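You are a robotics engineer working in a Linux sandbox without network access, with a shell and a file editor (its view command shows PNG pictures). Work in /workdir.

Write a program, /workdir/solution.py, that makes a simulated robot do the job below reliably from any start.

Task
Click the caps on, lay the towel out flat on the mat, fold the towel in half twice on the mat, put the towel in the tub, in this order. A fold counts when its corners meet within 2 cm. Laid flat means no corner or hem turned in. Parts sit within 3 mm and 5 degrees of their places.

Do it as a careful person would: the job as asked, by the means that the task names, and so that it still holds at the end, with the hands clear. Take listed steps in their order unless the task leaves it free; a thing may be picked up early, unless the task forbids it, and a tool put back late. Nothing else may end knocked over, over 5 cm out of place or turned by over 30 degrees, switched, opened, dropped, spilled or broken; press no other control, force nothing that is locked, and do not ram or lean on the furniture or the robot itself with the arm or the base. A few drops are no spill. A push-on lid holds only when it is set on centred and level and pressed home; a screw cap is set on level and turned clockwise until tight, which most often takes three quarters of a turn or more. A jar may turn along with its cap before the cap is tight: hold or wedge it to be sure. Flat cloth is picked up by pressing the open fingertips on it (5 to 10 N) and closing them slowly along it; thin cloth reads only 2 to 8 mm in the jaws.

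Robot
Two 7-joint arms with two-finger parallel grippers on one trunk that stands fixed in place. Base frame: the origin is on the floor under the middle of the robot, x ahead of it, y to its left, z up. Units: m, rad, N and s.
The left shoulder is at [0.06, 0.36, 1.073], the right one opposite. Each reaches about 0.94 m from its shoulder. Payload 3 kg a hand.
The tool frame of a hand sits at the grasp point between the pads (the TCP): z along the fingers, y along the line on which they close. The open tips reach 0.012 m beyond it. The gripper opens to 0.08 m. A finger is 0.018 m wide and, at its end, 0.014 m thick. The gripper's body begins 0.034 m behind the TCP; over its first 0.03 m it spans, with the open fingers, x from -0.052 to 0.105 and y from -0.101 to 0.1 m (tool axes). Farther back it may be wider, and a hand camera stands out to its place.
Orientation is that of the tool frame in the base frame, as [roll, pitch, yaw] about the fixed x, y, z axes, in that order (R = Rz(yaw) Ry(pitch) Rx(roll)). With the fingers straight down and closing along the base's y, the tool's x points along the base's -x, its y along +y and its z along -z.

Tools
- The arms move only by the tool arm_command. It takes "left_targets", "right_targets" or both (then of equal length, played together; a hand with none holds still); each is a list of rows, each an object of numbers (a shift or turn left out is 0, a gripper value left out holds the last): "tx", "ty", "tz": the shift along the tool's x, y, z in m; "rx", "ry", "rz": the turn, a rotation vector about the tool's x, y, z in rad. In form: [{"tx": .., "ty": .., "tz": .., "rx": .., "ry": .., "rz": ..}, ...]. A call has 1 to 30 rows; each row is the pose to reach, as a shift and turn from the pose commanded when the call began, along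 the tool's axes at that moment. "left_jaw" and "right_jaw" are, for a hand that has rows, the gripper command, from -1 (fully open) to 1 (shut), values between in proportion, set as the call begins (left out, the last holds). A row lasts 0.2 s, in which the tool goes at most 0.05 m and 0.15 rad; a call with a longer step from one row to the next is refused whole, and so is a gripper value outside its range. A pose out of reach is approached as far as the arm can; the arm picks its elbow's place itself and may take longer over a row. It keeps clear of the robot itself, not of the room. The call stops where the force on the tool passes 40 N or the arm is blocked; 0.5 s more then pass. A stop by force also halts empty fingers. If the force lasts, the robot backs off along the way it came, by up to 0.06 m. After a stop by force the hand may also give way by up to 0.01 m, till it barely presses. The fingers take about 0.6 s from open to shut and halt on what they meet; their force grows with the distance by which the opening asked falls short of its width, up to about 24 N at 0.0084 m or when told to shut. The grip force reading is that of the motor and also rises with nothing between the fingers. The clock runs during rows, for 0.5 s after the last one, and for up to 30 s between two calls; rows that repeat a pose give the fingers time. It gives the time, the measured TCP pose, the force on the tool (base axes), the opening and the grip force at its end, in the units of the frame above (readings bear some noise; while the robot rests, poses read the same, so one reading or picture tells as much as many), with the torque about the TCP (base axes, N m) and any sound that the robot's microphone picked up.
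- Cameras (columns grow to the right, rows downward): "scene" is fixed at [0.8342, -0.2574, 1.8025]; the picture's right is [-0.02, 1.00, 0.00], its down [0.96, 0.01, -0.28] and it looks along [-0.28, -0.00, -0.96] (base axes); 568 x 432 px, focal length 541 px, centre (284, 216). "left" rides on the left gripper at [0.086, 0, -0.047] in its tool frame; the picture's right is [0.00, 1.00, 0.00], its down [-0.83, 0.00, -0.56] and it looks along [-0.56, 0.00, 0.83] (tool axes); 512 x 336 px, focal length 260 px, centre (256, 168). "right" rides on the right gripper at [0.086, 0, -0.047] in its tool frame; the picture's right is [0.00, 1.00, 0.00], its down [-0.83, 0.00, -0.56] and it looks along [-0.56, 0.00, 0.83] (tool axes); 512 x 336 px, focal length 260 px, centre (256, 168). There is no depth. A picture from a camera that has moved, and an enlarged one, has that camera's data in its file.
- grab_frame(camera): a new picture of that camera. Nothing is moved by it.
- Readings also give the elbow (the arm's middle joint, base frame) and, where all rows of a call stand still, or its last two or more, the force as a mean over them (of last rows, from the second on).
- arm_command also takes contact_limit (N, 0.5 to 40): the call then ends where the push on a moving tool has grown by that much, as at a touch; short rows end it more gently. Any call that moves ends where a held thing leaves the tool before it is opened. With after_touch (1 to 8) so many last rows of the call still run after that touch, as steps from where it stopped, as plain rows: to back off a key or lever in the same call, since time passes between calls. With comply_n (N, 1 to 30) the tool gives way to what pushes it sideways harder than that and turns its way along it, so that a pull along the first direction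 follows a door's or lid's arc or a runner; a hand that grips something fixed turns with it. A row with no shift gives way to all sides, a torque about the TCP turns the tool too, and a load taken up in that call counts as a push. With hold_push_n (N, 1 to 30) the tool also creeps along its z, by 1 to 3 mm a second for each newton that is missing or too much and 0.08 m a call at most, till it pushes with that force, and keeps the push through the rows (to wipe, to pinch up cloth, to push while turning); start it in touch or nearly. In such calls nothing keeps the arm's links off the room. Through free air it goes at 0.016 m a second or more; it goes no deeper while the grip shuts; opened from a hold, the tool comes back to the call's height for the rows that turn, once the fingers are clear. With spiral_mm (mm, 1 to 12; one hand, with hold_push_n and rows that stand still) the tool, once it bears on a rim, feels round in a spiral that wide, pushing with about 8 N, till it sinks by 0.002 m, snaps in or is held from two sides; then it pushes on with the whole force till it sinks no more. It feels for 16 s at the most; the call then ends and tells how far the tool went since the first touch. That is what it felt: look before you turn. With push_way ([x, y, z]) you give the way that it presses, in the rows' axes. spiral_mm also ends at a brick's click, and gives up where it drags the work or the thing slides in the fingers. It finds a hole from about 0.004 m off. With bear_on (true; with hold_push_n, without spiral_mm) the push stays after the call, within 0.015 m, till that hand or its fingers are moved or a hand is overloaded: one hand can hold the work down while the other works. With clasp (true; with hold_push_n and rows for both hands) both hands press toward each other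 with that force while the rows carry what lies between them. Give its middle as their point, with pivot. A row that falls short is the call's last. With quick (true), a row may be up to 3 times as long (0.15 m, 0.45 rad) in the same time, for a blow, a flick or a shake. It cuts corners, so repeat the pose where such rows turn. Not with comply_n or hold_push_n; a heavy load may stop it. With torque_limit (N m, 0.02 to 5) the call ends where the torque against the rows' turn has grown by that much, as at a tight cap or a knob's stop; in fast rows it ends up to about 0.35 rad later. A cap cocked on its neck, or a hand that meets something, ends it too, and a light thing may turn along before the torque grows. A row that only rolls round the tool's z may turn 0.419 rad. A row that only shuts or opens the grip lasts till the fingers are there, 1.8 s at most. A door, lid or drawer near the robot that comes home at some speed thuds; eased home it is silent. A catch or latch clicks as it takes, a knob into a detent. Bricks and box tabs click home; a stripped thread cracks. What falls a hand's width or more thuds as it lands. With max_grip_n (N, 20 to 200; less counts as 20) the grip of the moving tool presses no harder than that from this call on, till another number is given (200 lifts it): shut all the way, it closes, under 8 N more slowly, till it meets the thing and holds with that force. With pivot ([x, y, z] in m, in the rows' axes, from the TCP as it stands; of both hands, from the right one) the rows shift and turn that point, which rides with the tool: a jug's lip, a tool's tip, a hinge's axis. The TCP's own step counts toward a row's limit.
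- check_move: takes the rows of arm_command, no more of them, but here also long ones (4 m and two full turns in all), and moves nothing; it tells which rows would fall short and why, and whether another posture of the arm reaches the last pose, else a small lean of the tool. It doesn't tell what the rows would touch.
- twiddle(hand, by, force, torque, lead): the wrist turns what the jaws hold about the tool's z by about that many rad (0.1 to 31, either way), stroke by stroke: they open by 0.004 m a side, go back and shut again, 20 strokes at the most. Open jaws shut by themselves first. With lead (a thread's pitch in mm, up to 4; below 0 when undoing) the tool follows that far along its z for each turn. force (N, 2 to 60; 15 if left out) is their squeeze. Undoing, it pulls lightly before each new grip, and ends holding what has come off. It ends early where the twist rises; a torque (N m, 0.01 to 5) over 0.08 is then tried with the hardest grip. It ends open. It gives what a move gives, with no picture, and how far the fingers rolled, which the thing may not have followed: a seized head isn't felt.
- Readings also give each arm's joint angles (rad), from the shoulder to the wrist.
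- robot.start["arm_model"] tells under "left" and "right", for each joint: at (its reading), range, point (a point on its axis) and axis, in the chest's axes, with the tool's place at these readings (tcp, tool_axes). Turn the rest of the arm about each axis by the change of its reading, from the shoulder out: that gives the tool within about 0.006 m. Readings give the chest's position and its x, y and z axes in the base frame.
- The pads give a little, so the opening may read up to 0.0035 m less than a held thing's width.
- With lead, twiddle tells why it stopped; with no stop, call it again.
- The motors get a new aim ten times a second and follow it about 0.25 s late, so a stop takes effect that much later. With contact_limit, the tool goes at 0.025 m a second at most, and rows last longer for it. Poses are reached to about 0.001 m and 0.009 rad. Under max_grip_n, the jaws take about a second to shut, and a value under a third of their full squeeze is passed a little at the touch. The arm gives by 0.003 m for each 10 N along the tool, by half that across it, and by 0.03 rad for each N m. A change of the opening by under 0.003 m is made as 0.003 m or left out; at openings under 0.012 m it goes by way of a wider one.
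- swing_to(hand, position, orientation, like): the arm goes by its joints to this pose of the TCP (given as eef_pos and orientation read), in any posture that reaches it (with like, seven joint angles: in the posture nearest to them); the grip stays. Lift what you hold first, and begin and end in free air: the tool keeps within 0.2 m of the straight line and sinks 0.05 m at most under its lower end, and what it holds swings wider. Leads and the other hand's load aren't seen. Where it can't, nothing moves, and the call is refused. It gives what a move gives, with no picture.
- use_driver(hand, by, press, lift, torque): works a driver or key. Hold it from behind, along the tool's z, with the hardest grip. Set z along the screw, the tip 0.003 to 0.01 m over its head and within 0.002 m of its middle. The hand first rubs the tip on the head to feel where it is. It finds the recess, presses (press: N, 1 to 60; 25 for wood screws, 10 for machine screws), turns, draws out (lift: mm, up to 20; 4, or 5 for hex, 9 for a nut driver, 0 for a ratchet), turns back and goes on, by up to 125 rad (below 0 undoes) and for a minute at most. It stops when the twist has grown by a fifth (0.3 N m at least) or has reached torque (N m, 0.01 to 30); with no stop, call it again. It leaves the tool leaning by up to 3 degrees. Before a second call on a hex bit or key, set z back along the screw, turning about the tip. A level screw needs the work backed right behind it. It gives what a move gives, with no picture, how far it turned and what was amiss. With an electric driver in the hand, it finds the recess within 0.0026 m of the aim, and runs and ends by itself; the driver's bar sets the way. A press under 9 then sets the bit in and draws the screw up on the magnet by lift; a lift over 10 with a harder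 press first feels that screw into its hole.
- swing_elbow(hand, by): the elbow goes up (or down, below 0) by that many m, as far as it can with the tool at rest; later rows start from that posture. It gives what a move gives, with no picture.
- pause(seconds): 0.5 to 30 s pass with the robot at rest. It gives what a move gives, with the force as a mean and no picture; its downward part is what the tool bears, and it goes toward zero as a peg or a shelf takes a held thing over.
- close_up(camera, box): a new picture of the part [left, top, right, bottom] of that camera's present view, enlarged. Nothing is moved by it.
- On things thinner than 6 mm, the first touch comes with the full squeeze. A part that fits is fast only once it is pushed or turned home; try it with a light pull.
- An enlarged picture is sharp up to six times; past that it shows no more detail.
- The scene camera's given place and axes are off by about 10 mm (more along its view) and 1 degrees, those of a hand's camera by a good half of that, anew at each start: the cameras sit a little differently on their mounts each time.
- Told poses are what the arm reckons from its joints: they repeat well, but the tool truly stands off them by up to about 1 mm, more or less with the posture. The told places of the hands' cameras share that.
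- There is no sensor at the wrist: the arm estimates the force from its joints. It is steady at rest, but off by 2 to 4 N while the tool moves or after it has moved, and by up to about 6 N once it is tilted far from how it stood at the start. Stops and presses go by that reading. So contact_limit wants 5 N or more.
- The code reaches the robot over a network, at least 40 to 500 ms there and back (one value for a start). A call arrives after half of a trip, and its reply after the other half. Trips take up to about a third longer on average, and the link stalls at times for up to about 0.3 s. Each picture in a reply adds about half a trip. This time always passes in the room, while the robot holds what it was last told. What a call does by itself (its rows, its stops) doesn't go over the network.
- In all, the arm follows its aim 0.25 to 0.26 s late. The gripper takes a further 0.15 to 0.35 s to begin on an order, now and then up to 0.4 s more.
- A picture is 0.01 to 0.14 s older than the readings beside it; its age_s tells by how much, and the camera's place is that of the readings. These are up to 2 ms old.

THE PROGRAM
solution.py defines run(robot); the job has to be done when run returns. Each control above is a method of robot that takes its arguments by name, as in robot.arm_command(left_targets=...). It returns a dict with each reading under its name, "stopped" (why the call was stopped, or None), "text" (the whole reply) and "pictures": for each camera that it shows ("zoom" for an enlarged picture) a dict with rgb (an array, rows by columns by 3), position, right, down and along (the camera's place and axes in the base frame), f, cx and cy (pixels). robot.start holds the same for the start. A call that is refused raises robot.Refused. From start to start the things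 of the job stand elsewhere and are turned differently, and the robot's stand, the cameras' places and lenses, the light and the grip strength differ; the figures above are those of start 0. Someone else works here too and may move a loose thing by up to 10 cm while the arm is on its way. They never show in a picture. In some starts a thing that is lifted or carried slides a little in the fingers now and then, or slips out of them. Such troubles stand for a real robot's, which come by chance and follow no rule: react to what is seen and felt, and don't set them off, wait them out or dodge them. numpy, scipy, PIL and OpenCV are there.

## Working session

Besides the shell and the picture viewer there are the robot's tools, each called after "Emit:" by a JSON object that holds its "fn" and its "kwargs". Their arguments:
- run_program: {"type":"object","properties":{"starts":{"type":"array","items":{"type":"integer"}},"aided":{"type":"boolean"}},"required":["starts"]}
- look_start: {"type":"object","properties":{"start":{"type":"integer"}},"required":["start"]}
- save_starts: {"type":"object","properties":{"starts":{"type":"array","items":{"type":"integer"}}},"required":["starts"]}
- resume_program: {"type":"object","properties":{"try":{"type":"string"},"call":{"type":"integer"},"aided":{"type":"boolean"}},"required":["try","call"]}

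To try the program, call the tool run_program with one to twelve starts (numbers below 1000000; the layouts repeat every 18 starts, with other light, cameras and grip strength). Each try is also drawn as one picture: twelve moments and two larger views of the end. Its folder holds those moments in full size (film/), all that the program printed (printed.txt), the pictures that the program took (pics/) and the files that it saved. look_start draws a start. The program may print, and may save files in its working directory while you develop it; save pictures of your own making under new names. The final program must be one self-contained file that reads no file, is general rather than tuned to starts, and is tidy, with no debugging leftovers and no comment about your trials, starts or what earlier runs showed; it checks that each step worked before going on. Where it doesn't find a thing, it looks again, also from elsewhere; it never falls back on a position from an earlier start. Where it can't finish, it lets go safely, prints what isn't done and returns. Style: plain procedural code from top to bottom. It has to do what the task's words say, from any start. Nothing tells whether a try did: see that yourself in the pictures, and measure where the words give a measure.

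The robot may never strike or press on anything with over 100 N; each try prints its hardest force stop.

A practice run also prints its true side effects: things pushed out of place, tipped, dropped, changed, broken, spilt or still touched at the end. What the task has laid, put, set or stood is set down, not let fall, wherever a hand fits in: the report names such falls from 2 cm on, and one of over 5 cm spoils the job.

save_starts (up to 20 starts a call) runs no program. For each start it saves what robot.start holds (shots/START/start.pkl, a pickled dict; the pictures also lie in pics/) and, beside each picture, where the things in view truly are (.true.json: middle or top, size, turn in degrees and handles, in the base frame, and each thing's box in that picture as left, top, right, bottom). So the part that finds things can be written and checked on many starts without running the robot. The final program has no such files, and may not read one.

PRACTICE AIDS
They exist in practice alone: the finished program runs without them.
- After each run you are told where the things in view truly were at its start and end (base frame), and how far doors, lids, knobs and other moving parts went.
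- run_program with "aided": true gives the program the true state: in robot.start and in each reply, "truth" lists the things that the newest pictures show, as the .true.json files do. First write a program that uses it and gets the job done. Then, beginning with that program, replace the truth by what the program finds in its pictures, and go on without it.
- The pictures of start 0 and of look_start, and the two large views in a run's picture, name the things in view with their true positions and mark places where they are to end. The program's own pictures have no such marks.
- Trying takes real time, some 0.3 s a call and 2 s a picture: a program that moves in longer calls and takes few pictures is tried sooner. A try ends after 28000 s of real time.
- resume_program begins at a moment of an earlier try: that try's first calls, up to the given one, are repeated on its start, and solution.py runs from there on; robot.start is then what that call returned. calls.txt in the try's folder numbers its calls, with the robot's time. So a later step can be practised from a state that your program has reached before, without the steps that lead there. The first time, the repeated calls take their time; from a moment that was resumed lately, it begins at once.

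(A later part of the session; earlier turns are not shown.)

```bash
cd /workdir && sed -n 1,420p src/c_cloth.py
```

```text
# ---------------------------------------------------------------- seeing the towel and the tub

CELL = 0.001
TOWEL_SIDE = 0.29
DIAGONAL = 0.415
TUB_RIM = 0.79
TUB = np.array([[-0.1, 0.1, -0.1, -0.094, TUB_RIM], [-0.1, 0.1, 0.094, 0.1, TUB_RIM],
                [-0.1, -0.094, -0.1, 0.1, TUB_RIM], [0.094, 0.1, -0.1, 0.1, TUB_RIM]])


def red(view):
    """Where a picture shows the red of the towel."""
    r, g, b = channels(view)
    return (r - g > 0.28 * r + 4) & (g - b < 0.3 * (r - b) + 4)


def unhidden(view):
    """The pixels of a picture taken just now that no arm hides."""
    free = np.ones(view.rgb.shape[:2], np.uint8)
    for side in SIDES:
        centres, radii = arm_balls(side, joints_of(side)[None], opening(side))
        own = slice(-6, None) if side == view.camera else slice(None)
        for centre, radius in zip(centres[0, own], radii[own]):
            depth = (centre - view.eye) @ view.axes[:, 2]
            if depth > radius + 0.01:
                size = view.f * (radius * 1.3 + (0.003 if side == view.camera else 0.012)) / depth
                cv2.circle(free, np.int32(project(view, centre)), int(size), 0, -1)
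    return free


def bench_map(view, mask, z=MAT_TOP + 0.002):
    """A mask laid onto the bench: 1 where it holds, -1 where it does not, 0 where the bench is not seen."""
    plane = from_above(view, np.float32(mask * 2.0 - 1) * unhidden(view), W.mat + [-0.3, -0.3], (0.62, 0.86), z, CELL)
    return np.sign(plane)


def towel_in(maps, near=None):
    """The outline (anticlockwise) of the towel, or of its part near a point, in maps of the bench, and whether all of it was seen."""
    cloth = np.uint8((np.max(maps, 0) > 0) & (np.min(maps, 0) >= 0))
    cloth[515:, :220] = 0       # the filter bell is red as well
    found = contours_of(cv2.morphologyEx(cloth, cv2.MORPH_OPEN, np.ones((3, 3))), 3000 if near is None else 300)
    if not found:
        return None, False
    if near is not None:
        found.sort(key=lambda cells: np.linalg.norm(W.mat - 0.3 + cells[:, ::-1] * CELL - near, axis=1).min())
    unseen = cv2.dilate(np.uint8(~np.any(maps, 0)), np.ones((7, 7)))
    ring = np.vstack([found[0], found[0][:1]])[:, ::-1] * CELL
    way = np.r_[0, np.cumsum(np.linalg.norm(np.diff(ring, axis=0), axis=1))]
    ring = np.stack([np.interp(np.arange(0, way[-1], CELL), way, column) for column in ring.T], 1)
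    if cv2.contourArea(np.float32(ring), True) < 0:
        ring = ring[::-1]
    return W.mat + [-0.3, -0.3] + ring, not unseen[found[0][:, 1], found[0][:, 0]].any()


def corners_of(outline):
    """The points of an outline, each with its way inward and how much it is like a flat corner (0 to 1)."""
    count = len(outline)
    ahead, behind = (np.roll(outline, way * 22, 0) - outline for way in (-1, 1))
    angles = np.arctan2(ahead[:, 0] * behind[:, 1] - ahead[:, 1] * behind[:, 0], (ahead * behind).sum(1)) % (2 * np.pi)
    corners = []
    for i in np.argsort(angles)[:np.sum(angles < 2.72)]:
        if all(abs(wrap(i - corner.index, count)) > 24 for corner in corners):
            (p, a, first), (q, b, second) = (line_through(outline[(i + way * np.arange(8, 45)) % count]) for way in (1, -1))
            blunt = np.hypot((outline[i] - p) @ left_of(a), (outline[i] - q) @ left_of(b))
            flaws = np.array([a @ b / 0.2, max(first, second) / 0.0028, blunt / 0.007])
            square = np.exp(-flaws @ flaws)
            inward = unit(a + b) if square > 0.2 else unit(ahead[i] + behind[i])
            corners.append(SimpleNamespace(index=i, xy=outline[i], inward=inward, angle=angles[i], square=square))
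    return corners


def tucked_corners(outline):
    """Places where two hems head for a corner whose tip is turned under, the likeliest first."""
    count, found = len(outline), []
    runs = [line_through(outline[(i + np.arange(36)) % count]) for i in range(count)]
    for i, width in itertools.product(range(0, count, 2), range(24, 64, 4)):
        before, after = runs[(i - 36) % count], runs[(i + width) % count]
        if left_of(before[1]) @ after[1] > 0.8:
            fold, inward = outline[(i + np.arange(2, width - 2)) % count], unit(after[1] - before[1])
            (middle, along, stray), tucked = line_through(fold), np.linalg.norm(fold - crossing(before, after), axis=1).min()
            flaws = np.array([before[1] @ after[1] / 0.3, max(before[2], after[2]) / 0.002, stray / 0.003, along @ inward / 0.5])
            if tucked > 0.008 and flaws @ flaws < 2.6 and is_smooth(middle, 0.035):
                found.append(SimpleNamespace(xy=middle, inward=unit(inward + left_of(along)), tucked=tucked, flaw=flaws @ flaws))
    return sorted(found, key=lambda corner: corner.flaw)


def line_through(points):
    """The middle and the direction of a run of points, and how far they stray from that line."""
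    middle = points.mean(0)
    along = np.linalg.svd(points - middle, full_matrices=False)[2][0]
    return middle, along * np.sign(along @ (points[-1] - points[0])), abs((points - middle) @ left_of(along)).max()


def crossing(first, second):
    """The point where two lines meet."""
    (p, a, _), (q, b, _) = first, second
    return p + a * ((q - p) @ left_of(b)) / (a @ left_of(b) + 1e-9)


def frame_of(outline):
    """The four points where the straight sides of a roughly oblong outline would meet, anticlockwise."""
    box = cv2.boxPoints(cv2.minAreaRect(np.float32(outline))).astype(float)
    box = box[np.argsort([heading(point - box.mean(0)) for point in box])]
    for reach in (0.02, 0.005):
        lines = []
        for a, b in zip(box, np.roll(box, -1, 0)):
            part = (outline - a) @ (b - a) / ((b - a) @ (b - a))
            near = (abs(part - 0.5) < 0.36) & (abs((outline - a) @ left_of(unit(b - a))) < reach)
            lines.append(line_through(outline[near] if near.sum() > 20 else np.array([a, b])))
        box = np.array([crossing(lines[i - 1], lines[i]) for i in range(4)])
    return box


def cover_of(outline):
    """The area within an outline, as a part of that of the flat towel."""
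    return cv2.contourArea(np.float32(outline)) / TOWEL_SIDE ** 2


def towel_view(side):
    """The map of the towel in a new picture of a hand's camera; a wide view also tells where the manifold is now."""
    view = look(side)
    W.view = view
    if side == "right" and view.eye[2] > TABLE + 0.25:
        find_ports(view)
    return bench_map(view, red(view))


def wrinkles_in(view, maps):
    """The points of the towel at which its shading changes sharply."""
    light = np.log(from_above(view, channels(view)[0], W.mat + [-0.3, -0.3], (0.62, 0.86), MAT_TOP + 0.002, CELL) + 1)
    inner = cv2.erode(np.uint8((maps[-1] > 0) & (np.min(maps, 0) >= 0)), np.ones((9, 9))) > 0
    return W.mat - 0.3 + CELL * np.argwhere(inner & (np.hypot(*np.gradient(cv2.GaussianBlur(light, (0, 0), 0.8))) > 0.03))


def is_smooth(xy, radius):
    return np.sum(np.linalg.norm(W.wrinkles - xy, axis=1) < radius) < 25


def see_towel():
    """Look at the towel from two places or more, beginning where it was left; returns its outline."""
    maps = []
    for turn in range(8):
        held = holds_cloth("left")
        side = "left" if W.towel[1] > W.mat[1] + 0.25 and not held else "right"
        aim = np.clip(W.towel + [0.02, 0.08 * (-1) ** turn], W.mat - [0.2, 0.15], W.mat + [0.15, 0.03 if held else 0.36])
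        park(OTHER[side])
        travel(side, looking(side, aim, 0.0, 0.40 + 0.02 * (turn // 2), 0.3), 0.08)
        maps.append(towel_view(side))
        outline, whole = towel_in(maps)
        if outline is None:
            W.towel, maps = W.mat + [(0.1, 0.35), (0.0, 0.0), (-0.1, 0.3)][turn % 3], []
            continue
        W.towel = (outline.min(0) + outline.max(0)) / 2
        if held or len(maps) > (1 if whole else 3):
            W.wrinkles = wrinkles_in(W.view, maps)
            return outline
    raise Unfinished("the towel was not found")


def tub_in(view):
    """The tub's middle and turn, from the outline that its rim and its base make in a picture, or None."""
    r, g, b = channels(view)
    for pixels in contours_of((b - r > 0.25 * b + 4) & (b - g > 0.12 * b), 2000):
        levels = np.stack([on_plane(view, pixels[::3], z) for z in (TUB_RIM, TABLE)])

        def misfit(x):
            return abs((levels - x[:2]) @ np.array([toward(x[2]), left_of(toward(x[2]))]).T).max(2).min(0) - 0.1

        middle, _, degrees = cv2.minAreaRect(np.float32(levels[0]))
        fit = least_squares(misfit, [*middle, np.radians(degrees)], loss="cauchy", f_scale=0.003)
        if np.mean(abs(fit.fun) < 0.005) > 0.6:
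            return fit.x[:2], wrap(fit.x[2], np.pi / 2)
    return None


def see_tub():
    """Look for the tub, first from where the left hand parks; returns how far it has moved."""
    for aim in (None, (-0.1, 0.35), (0.1, 0.35), (-0.1, 0.15)):
        if aim:
            travel("left", looking("left", W.mat + aim, -np.pi / 2, 0.45, 0.5))
        else:
            park("left")
        tub = tub_in(look("left"))
        if tub:
            before, W.things["tub"] = W.things.get("tub", tub)[0], (*tub, TUB)
            say('tub', tub[0] - W.mat, tub[1], [np.array(t['centre'][:2]) - W.mat for t in thing('tub') if 'centre' in t])
            park("left")
            return np.linalg.norm(tub[0] - before)
    raise Unfinished("the tub was not found")


# ---------------------------------------------------------------- handling cloth

TOUCH = MAT_TOP + TIP + 0.0015  # height of the TCP with the fingertips on one layer of cloth
BITE = 0.017                    # how far from a corner's tip the fingers take it
RIDGE = 0.047                   # the opening with which they pinch up an even ridge


def middle_yaw(side, xy):
    """The turn of the hand at a place that leaves the wrist as far to go either way."""
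    return heading(xy - SHOULDER[side][:2]) + 0.78 * INWARD[side]


def in_yaw_range(side, xy, yaw):
    """The same turn of the hand, as the angle that the wrist can make at a place."""
    return middle_yaw(side, xy) + wrap(yaw - middle_yaw(side, xy))


def holding_pose(side, xy, z, yaw, lean=(0.0, 0.0)):
    """A pose for a hand with cloth in it, turned and leaned as the arm needs to get there."""
    yaw = np.clip(yaw, middle_yaw(side, xy) - 2.45, middle_yaw(side, xy) + 2.45)
    return within_reach(side, pose_at(xy, z, yaw, lean))


def low_poses(side, xy, closing, turns, gap, shifts=((0.0, 0.0),), rise=0.0):
    """Poses with the fingertips on the cloth that close about along a direction and have room to shift, the best first."""
    poses, costs = [], []
    for turn, half, lean in itertools.product(turns, (0.5, -0.5), (0.0, 0.1, -0.1, 0.2, -0.2, 0.4, -0.4, 0.6, -0.6, -0.8)):
        yaw = in_yaw_range(side, xy, heading(closing) + turn + half * np.pi)
        poses.append(pose_at(xy - 0.004 * lean * toward(yaw), TOUCH + rise + 0.005 * abs(lean), yaw, lean * toward(yaw)))
        costs.append(0.012 * abs(turn) + 0.008 * abs(lean) + 0.001 * abs(yaw - middle_yaw(side, xy)))
    space = np.min([room(side, poses + pose_at(shift, 0), gap) for shift in shifts], 0)
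    best = []
    for i in np.argsort(costs - np.minimum(space, 0.006)):
        if space[i] > 0.001 and all(abs(poses[i][3] - pose[3]) > 0.1 for pose in best):
            best.append(poses[i])
    return best


def grips_at(side, corner, bite=BITE):
    """Ways to pinch a corner, the best first: a sharp one across its tip, any from its tip inward."""
    xy, grips = corner.xy + bite * corner.inward, []
    if corner.angle < 1.95:
        gap = min(0.08, 2 * (bite + 0.009) * np.tan(max(corner.angle, 1.4) / 2) + 0.01)
        grips += [SimpleNamespace(pose=pose, gap=gap, across=True, corner=corner)
                  for pose in low_poses(side, xy, left_of(corner.inward), (0.0, 0.2, -0.2, 0.4, -0.4), gap)]
    if not grips or corner.square < 0.2:
        grips += [SimpleNamespace(pose=pose, gap=2 * bite + 0.012, across=False, corner=corner)
                  for pose in low_poses(side, xy, corner.inward, (0.0, 0.35, -0.35, 0.7, -0.7), 2 * bite + 0.012)]
    return grips


def top_grips(side, corner):
    """Ways to pinch only the uppermost layer near a corner, the best first."""
    poses = low_poses(side, corner.xy + 0.05 * corner.inward, corner.inward, (0.0, 0.4, -0.4, 0.8, -0.8, 1.57), 0.048, rise=0.004)
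    return [SimpleNamespace(pose=pose, gap=0.048, across=False, corner=corner) for pose in poses]


def hem_grips(side, xy, along):
    """Ways to pinch up a ridge across a hem, the best first."""
    return [SimpleNamespace(pose=pose, gap=RIDGE, corner=None) for pose in low_poses(side, xy, along, (0.0,), RIDGE)]


def touch_down(poses, force):
    """Lower the fingertips until they bear on what lies at poses ({side: pose}), and press with about that force."""
    for side, pose in poses.items():
        for limit in (5, 8):
            move({side: raised(pose, -0.008)}, step=0.003, contact_limit=limit)
            if pose_of(side)[2] < pose[2] + 0.0025:
                break
    move({side: raised(pose_of(side), -0.0003 * force) for side in poses})


def bear_down(poses, depth=0.0015):
    """Lower the fingertips a little below poses ({side: pose}); the arm's give makes the force."""
    move({side: raised(pose, 0.006) for side, pose in poses.items()}, step=0.01)
    move({side: raised(pose, -depth) for side, pose in poses.items()}, step=0.004)


def set_jaws(sides, gap, rows=2, **options):
    """Bring the fingers to an opening; a stop by force halts them, so they are told again."""
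    for _ in range(3):
        if not stand(sides, rows, gap, **options)["stopped"]:
            break


def pinch_ridges(grips, depth=0.0025, doubled=None):
    """With the hands above their grips ({side: grip}), pinch up the flat cloth; tells whether all of them hold it.

    The hand named by `doubled` has to get two layers.
    """
    move({side: raised(grip.pose, 0.02) for side, grip in grips.items()}, gaps=dict.fromkeys(grips, RIDGE), rest=2)
    for deeper in (0.0, 0.001, 0.002):
        bear_down({side: grip.pose for side, grip in grips.items()}, depth + deeper)
        set_jaws(grips, 0.0, max_grip_n=20)
        for side in grips: show('ridge %.1f' % (1000 * (depth + deeper)), side)
        grips = {side: grip for side, grip in grips.items()
                 if not holds_cloth(side) or (side == doubled and opening(side) < 0.0028)}
        if not grips:
            return True
        set_jaws(grips, RIDGE, 3)
    move({side: raised(grip.pose, 0.04) for side, grip in grips.items()})
    return False


def pinch(side, grip, tuck=0.0):
    """Press the open fingertips down at a corner or a hem and close them; tells whether they hold cloth."""
    corner = grip.corner
    travel(side, grip.pose, grip.gap, 0.86, tuck, 0.05)
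    if corner is None:
        return pinch_ridges({side: grip})
    for deeper in (0.0, 0.004, 0.008):
        outline, _ = towel_in([towel_view(side)], corner.xy)
        if outline is None or np.linalg.norm(outline - corner.xy, axis=1).min() > 0.03:
            return False
        shifts = [seen.xy - corner.xy for seen in corners_of(outline) if seen.inward @ corner.inward > 0.7]
        shift = min([shift for shift in shifts if np.linalg.norm(shift) < 0.025] or [np.zeros(2)], key=np.linalg.norm)
        aims = grip.pose + np.outer([1.0, 0.6, 0.3, 0.0], [*(shift + deeper * corner.inward), 0, 0, 0, 0])
        aim = aims[np.argmax(room(side, aims, grip.gap, tuck=tuck) > -0.002)]
        move({side: raised(aim, 0.012)}, gaps={side: grip.gap + 2.5 * deeper})
        if grip.across and deeper < 0.008:
            touch_down({side: aim}, 0)
            set_jaws([side], 0.0, 3, max_grip_n=20)
        else:
            touch_down({side: aim}, 6)
            stand([side], 3, 0.0, hold_push_n=7, push_way=(-measured(side)[1][2]).tolist(), max_grip_n=20)
        show('pinch %s %s %d lean%.1f' % ('X' if grip.across else 'R', (shift * 1000).round(), deeper * 1000, np.linalg.norm(aim[4:])), side)
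        if opening(side) > 0.004:
            stand([side], 3, 0.0)
        if holds_cloth(side):
            grip.pose, W.twist[side] = aim, heading(corner.inward) - aim[3]
            W.at_tip[side] = np.linalg.norm(aim[:2] - corner.xy - shift) < 0.035
            move({side: raised(aim, 0.006)})
            return True
        move({side: raised(grip.pose, 0.05)}, gaps={side: grip.gap})
    return False


def let_go(*sides):
    set_jaws(sides, 0.04)
    move({side: raised(pose_of(side), 0.04) for side in sides}, step=0.03)


def plan_hands(options, styles, ways_of):
    """One of each hand's grips, the elbows' tucks and the first style for which the arms have room, or None."""
    choices, resting = [], {side: joints_of(side) for side in SIDES}
    ranks = sorted(itertools.product(*(range(len(grips)) for grips in options.values())), key=sum)
    for choice, tucks in itertools.product(ranks, ({"left": 0.0, "right": 0.0}, {"left": 0.0, "right": 0.12})):
        grips = {side: options[side][i] for side, i in zip(options, choice)}
        starts = {side: posture(side, grip.pose, tucks[side])[0][0] for side, grip in grips.items()}
        if room_between({**resting, **starts})[0] > 0.005:
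            choices.append((grips, tucks, starts))
        if len(choices) == 8:
            break
    for style in styles:
        for grips, tucks, starts in choices:
            if way_room(ways_of(grips, style), starts) > 0.001:
                return grips, tucks, style
    return None


def go_above(grips, tucks, above=0.035):
    """Take the hands to just above their grips ({side: grip}), the left one first."""
    if "left" in grips:
        park("right")
    for side, grip in grips.items():
        travel(side, grip.pose, grip.gap, 0.85, tucks[side], above)


def presses_at(side, xy, shift):
    """Ways to press on the cloth with the fingers shut and to shift it."""
    poses = low_poses(side, xy, left_of(shift), (0.0, 0.4, -0.4, 0.8, -0.8, 1.2, -1.2, 1.57), 0.0, [(0.0, 0.0), shift])
    return [SimpleNamespace(pose=pose, gap=0.0, shift=pose_at(shift, 0.0)) for pose in poses]


def spreads_at(side, xy, shift, out):
    """Ways to spread a corner between the fingertips, shift it, and spread it again further out."""
    poses = low_poses(side, xy, left_of(out), (0.0, 0.2, -0.2, 0.4, -0.4), 0.04, [(0.0, 0.0), shift, shift + out])
    return [SimpleNamespace(pose=pose, gap=0.016, shift=pose_at(shift, 0.0), out=pose_at(out, 0.0)) for pose in poses]


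def stroke(options, depth):
    """Press or spread the cloth with hands ({side: ways to do it}) and shift it; tells whether they could."""
    plan = plan_hands(options, [None], lambda grips, _: {side: [grip.pose, grip.pose + grip.shift] for side, grip in grips.items()})
    if plan is None:
        say('NO STROKE', [len(o) for o in options.values()])
        return False
    grips, tucks, _ = plan
    spreading = {side: grip for side, grip in grips.items() if grip.gap}
    go_above(grips, tucks)
    bear_down({side: grip.pose for side, grip in grips.items()}, depth)
    if spreading:
        set_jaws(spreading, 0.04, max_grip_n=20)
    move({side: pose_of(side) + grip.shift for side, grip in grips.items()}, step=0.004)
    say('stroke', *['%s y%.1f l%.1f g%d s%d F%s' % (side[0], g.pose[3], np.linalg.norm(g.pose[4:]), 1000 * g.gap, 1000 * np.linalg.norm(g.shift), np.round(W.now[side + '_contact_force'])) for side, g in grips.items()])
    if spreading:
        tips = {side: grip.pose + grip.shift + grip.out for side, grip in spreading.items()}
        move({side: raised(pose_of(side), 0.025) for side in spreading})
        move({side: raised(pose, 0.025) for side, pose in tips.items()}, gaps=dict.fromkeys(tips, 0.014), rest=2)
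        bear_down(tips, depth)
        set_jaws(tips, 0.036)
    move({side: raised(pose_of(side), 0.05) for side in grips})
    return True


def unroll(corner, sides):
    """Press on the cloth just beyond a tip that is turned under and draw it inward; tells whether a hand could."""
    xy, shift = corner.xy + (corner.tucked + 0.012) * corner.inward, (2 * corner.tucked + 0.008) * corner.inward
    snap('unroll', W.view, None, [corner.xy, xy]); say('unroll', corner.tucked)
    for side in sides:
        park(OTHER[side])
        if stroke({side: presses_at(side, xy, shift)}, 0.0015):
            return True
    return False


def put_down(sides):
    """Lower what hands hold onto the mat and let go of it."""
    places = {side: W.mat + [-0.05, 0.03 - 0.11 * INWARD[side]] for side in sides}
    high = {side: raised(pose_of(side), max(0.86 - pose_of(side)[2], 0.0)) for side in sides}
    move({side: [pose, *(within_reach(side, pose_at(places[side], z, pose[3])) for z in (pose[2], 0.79))]
          for side, pose in high.items()})
    move({side: raised(pose_of(side), -0.032) for side in sides}, step=0.005, contact_limit=6)
    let_go(*sides)


def carry(ways, **options):
    """Move hands that hold the towel; if that fails, put down what they still hold. Tells whether it worked."""
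```

```bash
cd /workdir && sed -n 420,900p src/c_cloth.py
```

```text
    """Move hands that hold the towel; if that fails, put down what they still hold. Tells whether it worked."""
    if not move(ways, **options) and all(map(holds_cloth, ways)):
        return True
    say('CARRY FAILED', W.now['stopped'])
    put_down(list(ways))
    W.towel = W.mat
    return False


def laying(first, last, length):
    """Points (xy, z, part of the way) on which a hand draws cloth that hangs by a length out on the bench."""
    return [(first + gone * (last - first), TOUCH + 0.008 + left * length, 1 - left)
            for gone, left in ((0.0, 1.0), (0.38, 0.7), (0.64, 0.35), (0.88, 0.05), (1.0, 0.0))]


# ---------------------------------------------------------------- spreading the towel

def lane():
    """How far to the left of the mat's middle the towel lies clear of the manifold and within the left hand's reach."""
    middle, yaw, _ = W.things["manifold"]
    edge = middle[1] + 0.075 * abs(np.sin(yaw)) + 0.02 * abs(np.cos(yaw))
    beyond = np.linalg.norm(W.mat + [0.13, 0.145] - SHOULDER["left"][:2]) - 0.85
    return float(np.clip(max(edge + 0.008 + TOWEL_SIDE / 2 - W.mat[1], beyond), 0.0, 0.033))


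def one_hand_way(side, grip, first, last):
    """From a grip up till the towel hangs over `first` (to the fifth pose), and down onto the bench toward `last`."""
    pose, turn = grip.pose, wrap(heading(last - first) - heading(-grip.corner.inward))
    yaw = in_yaw_range(side, last, pose[3] + turn)
    steps = [(pose[:2] + 0.03 * unit(W.towel - pose[:2]), 0.82, pose[3]), (W.towel, 1.0, (pose[3] + yaw) / 2),
             (W.towel, 1.16, yaw), (first, 1.16, yaw)] + [(xy, z, yaw) for xy, z, _ in laying(first, last, 0.38)]
    return [pose] + [holding_pose(side, *step) for step in steps]


def hang_by_one(corners, grips_of):
    """Hang the towel from the first corner that can be had and draw it out; the left hand keeps its hold."""
    lines = W.mat + [((-0.14, -0.09), (0.12, 0.27)), ((-0.12, -0.02), (0.13, 0.33)), ((-0.02, -0.03), (0.12, 0.38)),
                     ((0.12, 0.28), (-0.14, -0.07))]
    for corner, side in itertools.product(corners, SIDES):
        park(OTHER[side])
        grips = sorted(grips_of(side, corner)[:6], key=lambda grip: np.cos(grip.pose[3] - heading(corner.inward)) < 0)
        for line, grip in itertools.product(lines, grips):
            way = one_hand_way(side, grip, *line)
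            if way_room({side: way}, {side: posture(side, grip.pose)[0][0]}) > 0.001:
                snap('one', W.view, None, [corner.xy])
                if not pinch(side, grip):
                    break
                if carry({side: way[1:5]}, rest=3) and carry({side: way[5:]}, step=0.035):
                    W.towel, W.head = line.mean(0), line[1]
                    if side == "right" or line[1, 1] < line[0, 1]:
                        let_go(side)
                return


def two_hand_ways(grips, style, span=None):
    """From two grips up till the towel hangs between the hands (to the fifth pose), and down onto the mat."""
    left, right = (grips[side].pose[:2] for side in SIDES)
    angle, middle, ways = wrap(heading(left - right) - np.pi / 2), (left + right) / 2, {}
    first, last = (W.mat + [x, style.y] for x in style.x)
    top, span = TOUCH + style.length + 0.04, span or np.linalg.norm(left - right) + style.slack
    for side, grip in grips.items():
        out, squared = -INWARD[side], grip.pose[3] - angle
        hanging = squared + wrap(np.pi / 2 - squared, np.pi)
        hung, turn = hanging, style.back * (squared - hanging)
        if style.turned:        # a hem hangs straight where the corner's tip points the way that it is drawn
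            twist = heading(grip.corner.inward) - grip.pose[3]
            hung += wrap(heading(first - last) - twist + wrap(twist, np.pi / 2) - hanging)
            turn = INWARD[side] * np.sign(first[0] - last[0]) * np.pi / 4
        steps = [(middle, 0.81, 0.0, 0), *((middle + part * (W.mat + [0.0, style.y] - middle), z, part, 1)
                                           for part, z in ((0.33, 0.95), (0.67, top), (1.0, top + 0.01)))]
        steps = [(xy + out * (np.linalg.norm(left - right) / 2 - style.slack) * toward(np.pi / 2 + angle * (1 - part)), z,
                  grip.pose[3] + part * (hanging - grip.pose[3]), (0, -out * style.lean * leaning))
                 for xy, z, part, leaning in steps]
        steps += [(xy + [0, out * (span - style.turned * (0.019 - 0.012 * part ** 3)) / 2], z, hung + part ** 3 * turn, (0, -out * style.lean * (1 - part)))
                  for xy, z, part in [(first, top, 0.0)] + laying(first, last, style.length)]
        if style.turned and last[0] > first[0]:       # a step back rolls the hem out from under the towel
            xy, z, yaw, lean = steps[-1]
            steps += [(xy - [back, 0.0], z, yaw, lean) for back in W.backs]
        ways[side] = [grip.pose] + [holding_pose(side, *step) for step in steps]
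    return ways


def doubling_styles(length):
    """Ways to draw the towel onto the mat when it hangs doubled, by some length."""
    return [SimpleNamespace(x=x, y=y, lean=lean, turned=False, back=0, length=length, slack=0.0)
            for x, y in (((-0.1, 0.14), 0.08), ((-0.12, 0.11), 0.07), ((-0.12, 0.12), 0.1), ((-0.12, 0.11), 0.05))
            for lean in (0.0, 0.45)]


def hem_styles(far):
    """Ways to draw the towel onto the mat when it hangs by its far or near hem, first those that keep the same face up."""
    away, back = [(-0.19, 0.13), (-0.2, 0.12), (-0.17, 0.125)], [(0.165, -0.155), (0.18, -0.138), (0.13, -0.165)]
    same, flipped = (away, back) if far else (back, away)
    return [SimpleNamespace(x=x, y=lane(), lean=lean, turned=turned, back=back, length=0.265, slack=0.01)
            for xs, turned, back in ((same, True, 1), (flipped, False, -1)) for x in xs for lean in (0.0, 0.45)]


def apart(poses):
    return np.linalg.norm(poses["left"][:3] - poses["right"][:3])


def stretch(length):
    """Draw the hands apart until the cloth between them, of about that length, is taut."""
    for limit in (5, 6, 7):
        here = {side: pose_of(side) for side in SIDES}
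        if apart(here) < length - 0.027:
            more = (length - apart(here)) * unit(here["left"][:2] - here["right"][:2])
            move({side: here[side] - pose_at(INWARD[side] * more / 2, 0.0) for side in SIDES}, step=0.004, contact_limit=limit)


def hem_pairs(outline, corners, rather_far=False):
    """The best pairs of corners (for the left and the right hand) at the ends of a hem."""
    pairs = []
    for a, b in itertools.product([held_corner(outline)] if holds_cloth("left") else corners, corners):
        span, angle = np.linalg.norm(a.xy - b.xy), abs(wrap(heading(a.xy - b.xy) - np.pi / 2))
        off = (outline - b.xy) @ left_of(unit(a.xy - b.xy))
        bulge, blunt = min(off.max(), -off.min()), max(a.angle, 1.7) + max(b.angle, 1.7) - 3.4
        if 0.2 + 0.04 * holds_cloth("left") < span < 0.315 and bulge < 0.03 and blunt < 0.9 and angle < 2.0:
            far = off.mean() > 0
            merit = a.square + b.square - 30 * max(abs(span - 0.288) - 0.012, 0.0) - 30 * bulge - blunt - 0.25 * angle
            pairs.append(SimpleNamespace(left=a, right=b, far=far, merit=merit + 0.8 * (far == rather_far and angle < 0.8)))
    return sorted(pairs, key=lambda pair: -pair.merit)[:3]


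def held_corner(outline):
    held = pose_of("left")[:2]
    inward = unit(outline.mean(0) - held)
    return SimpleNamespace(xy=held - BITE * inward, inward=inward, angle=1.0, square=0.5)


def beside_corner(outline, corner):
    """Grips for the right hand on the far hem beside a corner: hung from there, the upper layer ends in a free corner."""
    along = unit(corner.inward - left_of(corner.inward))
    for reach, inset in itertools.product((0.075, 0.065, 0.055), (0.02, 0.026)):
        xy = corner.xy + reach * along + inset * left_of(along)
        if min(cv2.pointPolygonTest(np.float32(outline), tuple(xy + way * 0.032 * along), True) for way in (-1, 1)) > 0.007:
            return hem_grips("right", xy, along)
    return []


def hang_by_two(options, styles, length=None):
    """Hang the towel from one of each hand's grips and draw it down onto the mat; tells whether the hands could try.

    Between two corners it is first stretched to their `length`. If it comes to lie doubled, the left hand keeps its hold.
    """
    if holds_cloth("left"):
        pose = pose_of("left")
        options["left"] = [SimpleNamespace(pose=pose, corner=SimpleNamespace(inward=toward(pose[3] + W.twist["left"])))]
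    plan = plan_hands(options, styles, two_hand_ways)
    say('pair', [len(o) for o in options.values()], plan and ([g.pose[3] for g in plan[0].values()], plan[1]['right'], plan[2]))
    if plan is None:
        return False
    grips, tucks, style = plan
    snap('two', W.view, None, [g.pose[:2] for g in grips.values()])
    park("right")
    if not ((holds_cloth("left") or pinch("left", grips["left"])) and pinch("right", grips["right"], tucks["right"])):
        return True
    W.towel, W.leading = W.mat + [0.0, style.y], int(style.x[1] > 0)
    if not carry({side: way[1:5] for side, way in two_hand_ways(grips, style).items()}):
        return True
    if length and all(W.at_tip.values()):
        stretch(length)
    span, options = apart({side: pose_of(side) for side in SIDES}) - 0.002, []
    say('hang %.3f' % span)
    for style in [style] + styles:
        ways = {side: [pose_of(side)] + way[5:] for side, way in two_hand_ways(grips, style, span).items()}
        options.append((min(way_room(ways, {side: joints_of(side) for side in SIDES}), 0.001), ways))
        if options[-1][0] == 0.001:
            break
    space, ways = max(options, key=lambda option: option[0])
    if space < 0.001 or len(options) > 1: say('lay', space, style)
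    if carry({side: way[1] for side, way in ways.items()}, rest=3) and carry({side: way[2:] for side, way in ways.items()}, step=0.03):
        let_go(*(SIDES if style.back else ["right"]))
    return True


def hang_by_hem(pair):
    options = {"left": [] if holds_cloth("left") else grips_at("left", pair.left), "right": grips_at("right", pair.right)}
    return hang_by_two(options, hem_styles(pair.far), 0.3)


def named(frame):
    """The corners of an oblong, as {side: (near, far)}."""
    near_right, far_right, far_left, near_left = np.roll(frame, -np.argmin(frame.sum(1)), 0)
    return {"left": np.array([near_left, far_left]), "right": np.array([near_right, far_right])}


def draw_apart(outline, left, right, inward, spare):
    """Flatten the two corners of a diagonal between spreading fingertips and draw them apart until it is taut.

    A corner whose tip might turn under is drawn inward by its entry in `inward`, and the other one the further out.
    Otherwise the diagonal is brought toward the mat's middle, by its slack and by `spare` more.
    """
    line, options = unit(left - right), {}
    slack = max(DIAGONAL - np.linalg.norm(left - right), 0.0) / 2 + 0.002
    centring = np.clip((W.mat + [-0.01, lane()] - (left + right) / 2) @ line, -slack - spare, slack + spare)
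    if max(inward):
        centring = (slack + max(inward)) * (1 if inward[1] > inward[0] else -1)
    for side, corner, out in (("left", left, line), ("right", right, -line)):
        tip, shift = outline[np.argmin(np.linalg.norm(outline - corner - 0.03 * out, axis=1))], centring * line + slack * out
        options[side] = spreads_at(side, tip - 0.036 * out, shift, 0.018 * out) + presses_at(side, tip - 0.05 * out, shift)
    return stroke(options, 0.0015)


def missing_tip(outline, corner):
    """How far an outline stays short of a corner of its frame; if it comes close, of where its hems would meet."""
    distances = np.linalg.norm(outline - corner, axis=1)
    if distances.min() > 0.012:
        return distances.min()
    hems = (line_through(outline[(distances.argmin() + way * np.arange(12, 45)) % len(outline)]) for way in (1, -1))
    return np.linalg.norm(outline - crossing(*hems), axis=1).min()


def flatness(outline):
    """An outline's frame and cover, and how far its sides, corners and hems are from those of the flat towel."""
    ends = named(frame_of(outline))
    frame = np.stack([ends[side] for side in SIDES])
    sides = np.concatenate([np.linalg.norm(np.diff(frame, axis=axis), axis=-1).ravel() for axis in (0, 1)])
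    ring = np.float32(frame.reshape(4, 2)[[0, 1, 3, 2]])
    say('SEEN %.3f' % cover_of(outline), (sides * 1000).round(), np.round([1000 * missing_tip(outline, c) for c in frame.reshape(4, 2)]), 'bow %.1f' % (1000 * max(abs(cv2.pointPolygonTest(ring, point, True)) for point in outline[::4].tolist())), 'off %d' % (1000 * abs(frame - W.mat).max()))
    return SimpleNamespace(frame=frame, cover=cover_of(outline), off=abs(frame - W.mat).max(),
                           sides=abs(sides - TOWEL_SIDE - 0.003).max(),
                           tips=np.array([[missing_tip(outline, corner) for corner in row] for row in frame]),
                           hems=max(abs(cv2.pointPolygonTest(ring, point, True)) for point in outline[::4].tolist()))


def smooth_out(outline):
    """Draw the diagonals of a spread towel taut in turn while that helps; returns its outline and whether it lies flat."""
    flaws, k, unrolled = [], None, 0
    while True:
        seen = flatness(outline)
        if seen.cover < 0.8 or seen.sides > 0.045 or seen.tips.max() > 0.08 or seen.off > 0.22:
            return outline, False
        if seen.tips.max() > 0.02:
            tip = seen.frame.reshape(4, 2)[seen.tips.argmax()]
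            xy = outline[np.linalg.norm(outline - tip, axis=1).argmin()]
            if unrolled == 3 or not unroll(SimpleNamespace(xy=xy, inward=unit(xy - tip), tucked=seen.tips.max()),
                                           SIDES if tip[1] > W.mat[1] else SIDES[::-1]):
                return outline, False
            outline, unrolled = see_towel(), unrolled + 1
            continue
        snap('flat', W.view, outline, seen.frame.reshape(-1, 2))
        flaws.append(max((1.02 - seen.cover) / 0.03, seen.sides / 0.011, seen.tips.max() / 0.008, seen.hems / 0.01,
                         (seen.off - 0.174) / 0.01))
        if len(flaws) > 2 and flaws[-1] < 1:
            return outline, True
        if len(flaws) > 7 or (len(flaws) > 3 and flaws[-1] > min(flaws[:-2]) - 0.1):
            return outline, False
        inward = np.where(seen.tips > 0.008, 2 * seen.tips, 0.0)
        if len(flaws) < 3:
            inward[:, W.leading] = np.maximum(inward[:, W.leading], 0.007)
        lefts, rights = seen.frame
        k = int(np.argmin(np.linalg.norm(lefts - rights[::-1], axis=1))) if k is None else 1 - k
        if not draw_apart(outline, lefts[k], rights[1 - k], (inward[0, k], inward[1, 1 - k]), 0.018 * (seen.off > 0.178)):
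            return outline, False
        outline = see_towel()


def next_hang(outline, last):
    """With one corner of the towel in the left hand, take the next step toward a hem; returns its name, or None."""
    corners, held = corners_of(outline), pose_of("left")[:2]
    pairs, tail = hem_pairs(outline, corners), max(corners, key=lambda corner: np.linalg.norm(corner.xy - held))
    say('tail', np.linalg.norm(tail.xy - held), tail.square, cover_of(outline), len(pairs))
    if last == "tips":      # two corners lie on each other: the upper one is pushed back
        apexes = ({"right": presses_at("right", pair.right.xy + 0.025 * pair.right.inward, 0.065 * pair.right.inward)}
                  for pair in pairs)
        snap('apex', W.view, outline)
        return "bared" if any(stroke(options, -0.0005) for options in apexes) else None
    if any(hang_by_hem(pair) for pair in pairs if last != "one" or (pair.right.square > 0.3 and cover_of(outline) > 0.55)):
        return "hem"
    if last != "one" or np.linalg.norm(tail.xy - held) < 0.335:
        return None
    tucked = [corner for corner in tucked_corners(outline) if np.linalg.norm(corner.xy - tail.xy) < 0.04]
    if tail.square < 0.1 and tucked and unroll(tucked[0], ["right"]):
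        return "one"
    if tail.square > 0.1 and hang_by_two({"right": beside_corner(outline, tail)}, doubling_styles(0.2)):
        return "aslant"
    return "tips" if hang_by_two({"right": grips_at("right", tail)}, doubling_styles(0.235), 0.41) else None


def likely_corners(outline, last):
    """The points of the outline, first those that are likeliest to be corners of the towel itself.

    That is the far end of a towel drawn out by one hand. In a heap it is a square corner without wrinkles,
    which may have to be unrolled first.
    """
    corners = corners_of(outline)
    if last == "one":
        return sorted(corners, key=lambda corner: -np.sqrt(corner.square) - 20 * np.linalg.norm(corner.xy - W.head))
    if not any(corner.square > 0.3 and is_smooth(corner.xy, 0.04) for corner in corners):
        for tucked in tucked_corners(outline)[:1]:
            if unroll(tucked, SIDES):
                outline = see_towel(); snap('heap', W.view, outline)
                return sorted(corners_of(outline), key=lambda corner: 0.03 * abs(corner.angle - 1.57)
                              + np.linalg.norm(corner.xy - tucked.xy - 0.01 * tucked.inward))
    return sorted(corners, key=lambda corner: 0.2 * abs(corner.angle - 1.57) - np.sqrt(corner.square)
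                  - 0.5 * is_smooth(corner.xy, 0.04) - 4 * np.linalg.norm(corner.xy - W.towel))


def spread_towel(last):
    """Lay the towel out flat on the mat; returns its corners.

    Hung by one corner and drawn out, it ends in the opposite one. Hung from there too and laid down doubled, it shows
    a third corner, and so it can be hung by a hem. `last` names the way in which it was last hung.
    """
    strays = holds = hems = widest = 0
    while W.now["t"] < W.deadline:
        outline = see_towel()
        if holds_cloth("left"):
            step, holds = next_hang(outline, last) if holds < 5 else None, holds + 1
            if step is None:
                snap('letgo', W.view, outline)
                let_go("left")
            last, strays = step or last, strays + (step is None)
            say('did', step)
            continue
        outline, flat = smooth_out(outline)
        if flat:
            own('FLAT')
            return named(frame_of(outline))
        cover = cover_of(outline)
        holds, hems, widest = 0, hems + (1 if cover > widest + 0.03 else 2), max(widest, cover)
        pairs = hem_pairs(outline, corners_of(outline), last == "hem" and cover < 0.88 and not W.leading)
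        if cover > 0.55 and hems < 7 and any(map(hang_by_hem, pairs)):
            last = "hem"
        else:
            hang_by_one(likely_corners(outline, last), top_grips if strays % 3 == 2 else grips_at)
            last, hems, widest = "one", 0, 0
        say('did', last)
    raise Unfinished("the towel could not be laid out flat")


def shake_out():
    """Undo folds: hang the towel from its uppermost layer, near the corner where the hems lie."""
    outline = see_towel()
    if cover_of(outline) < 0.62:
        hang_by_one(sorted(corners_of(outline), key=lambda corner: corner.xy.sum()), top_grips)
    if holds_cloth("left"):
        let_go("left")
```

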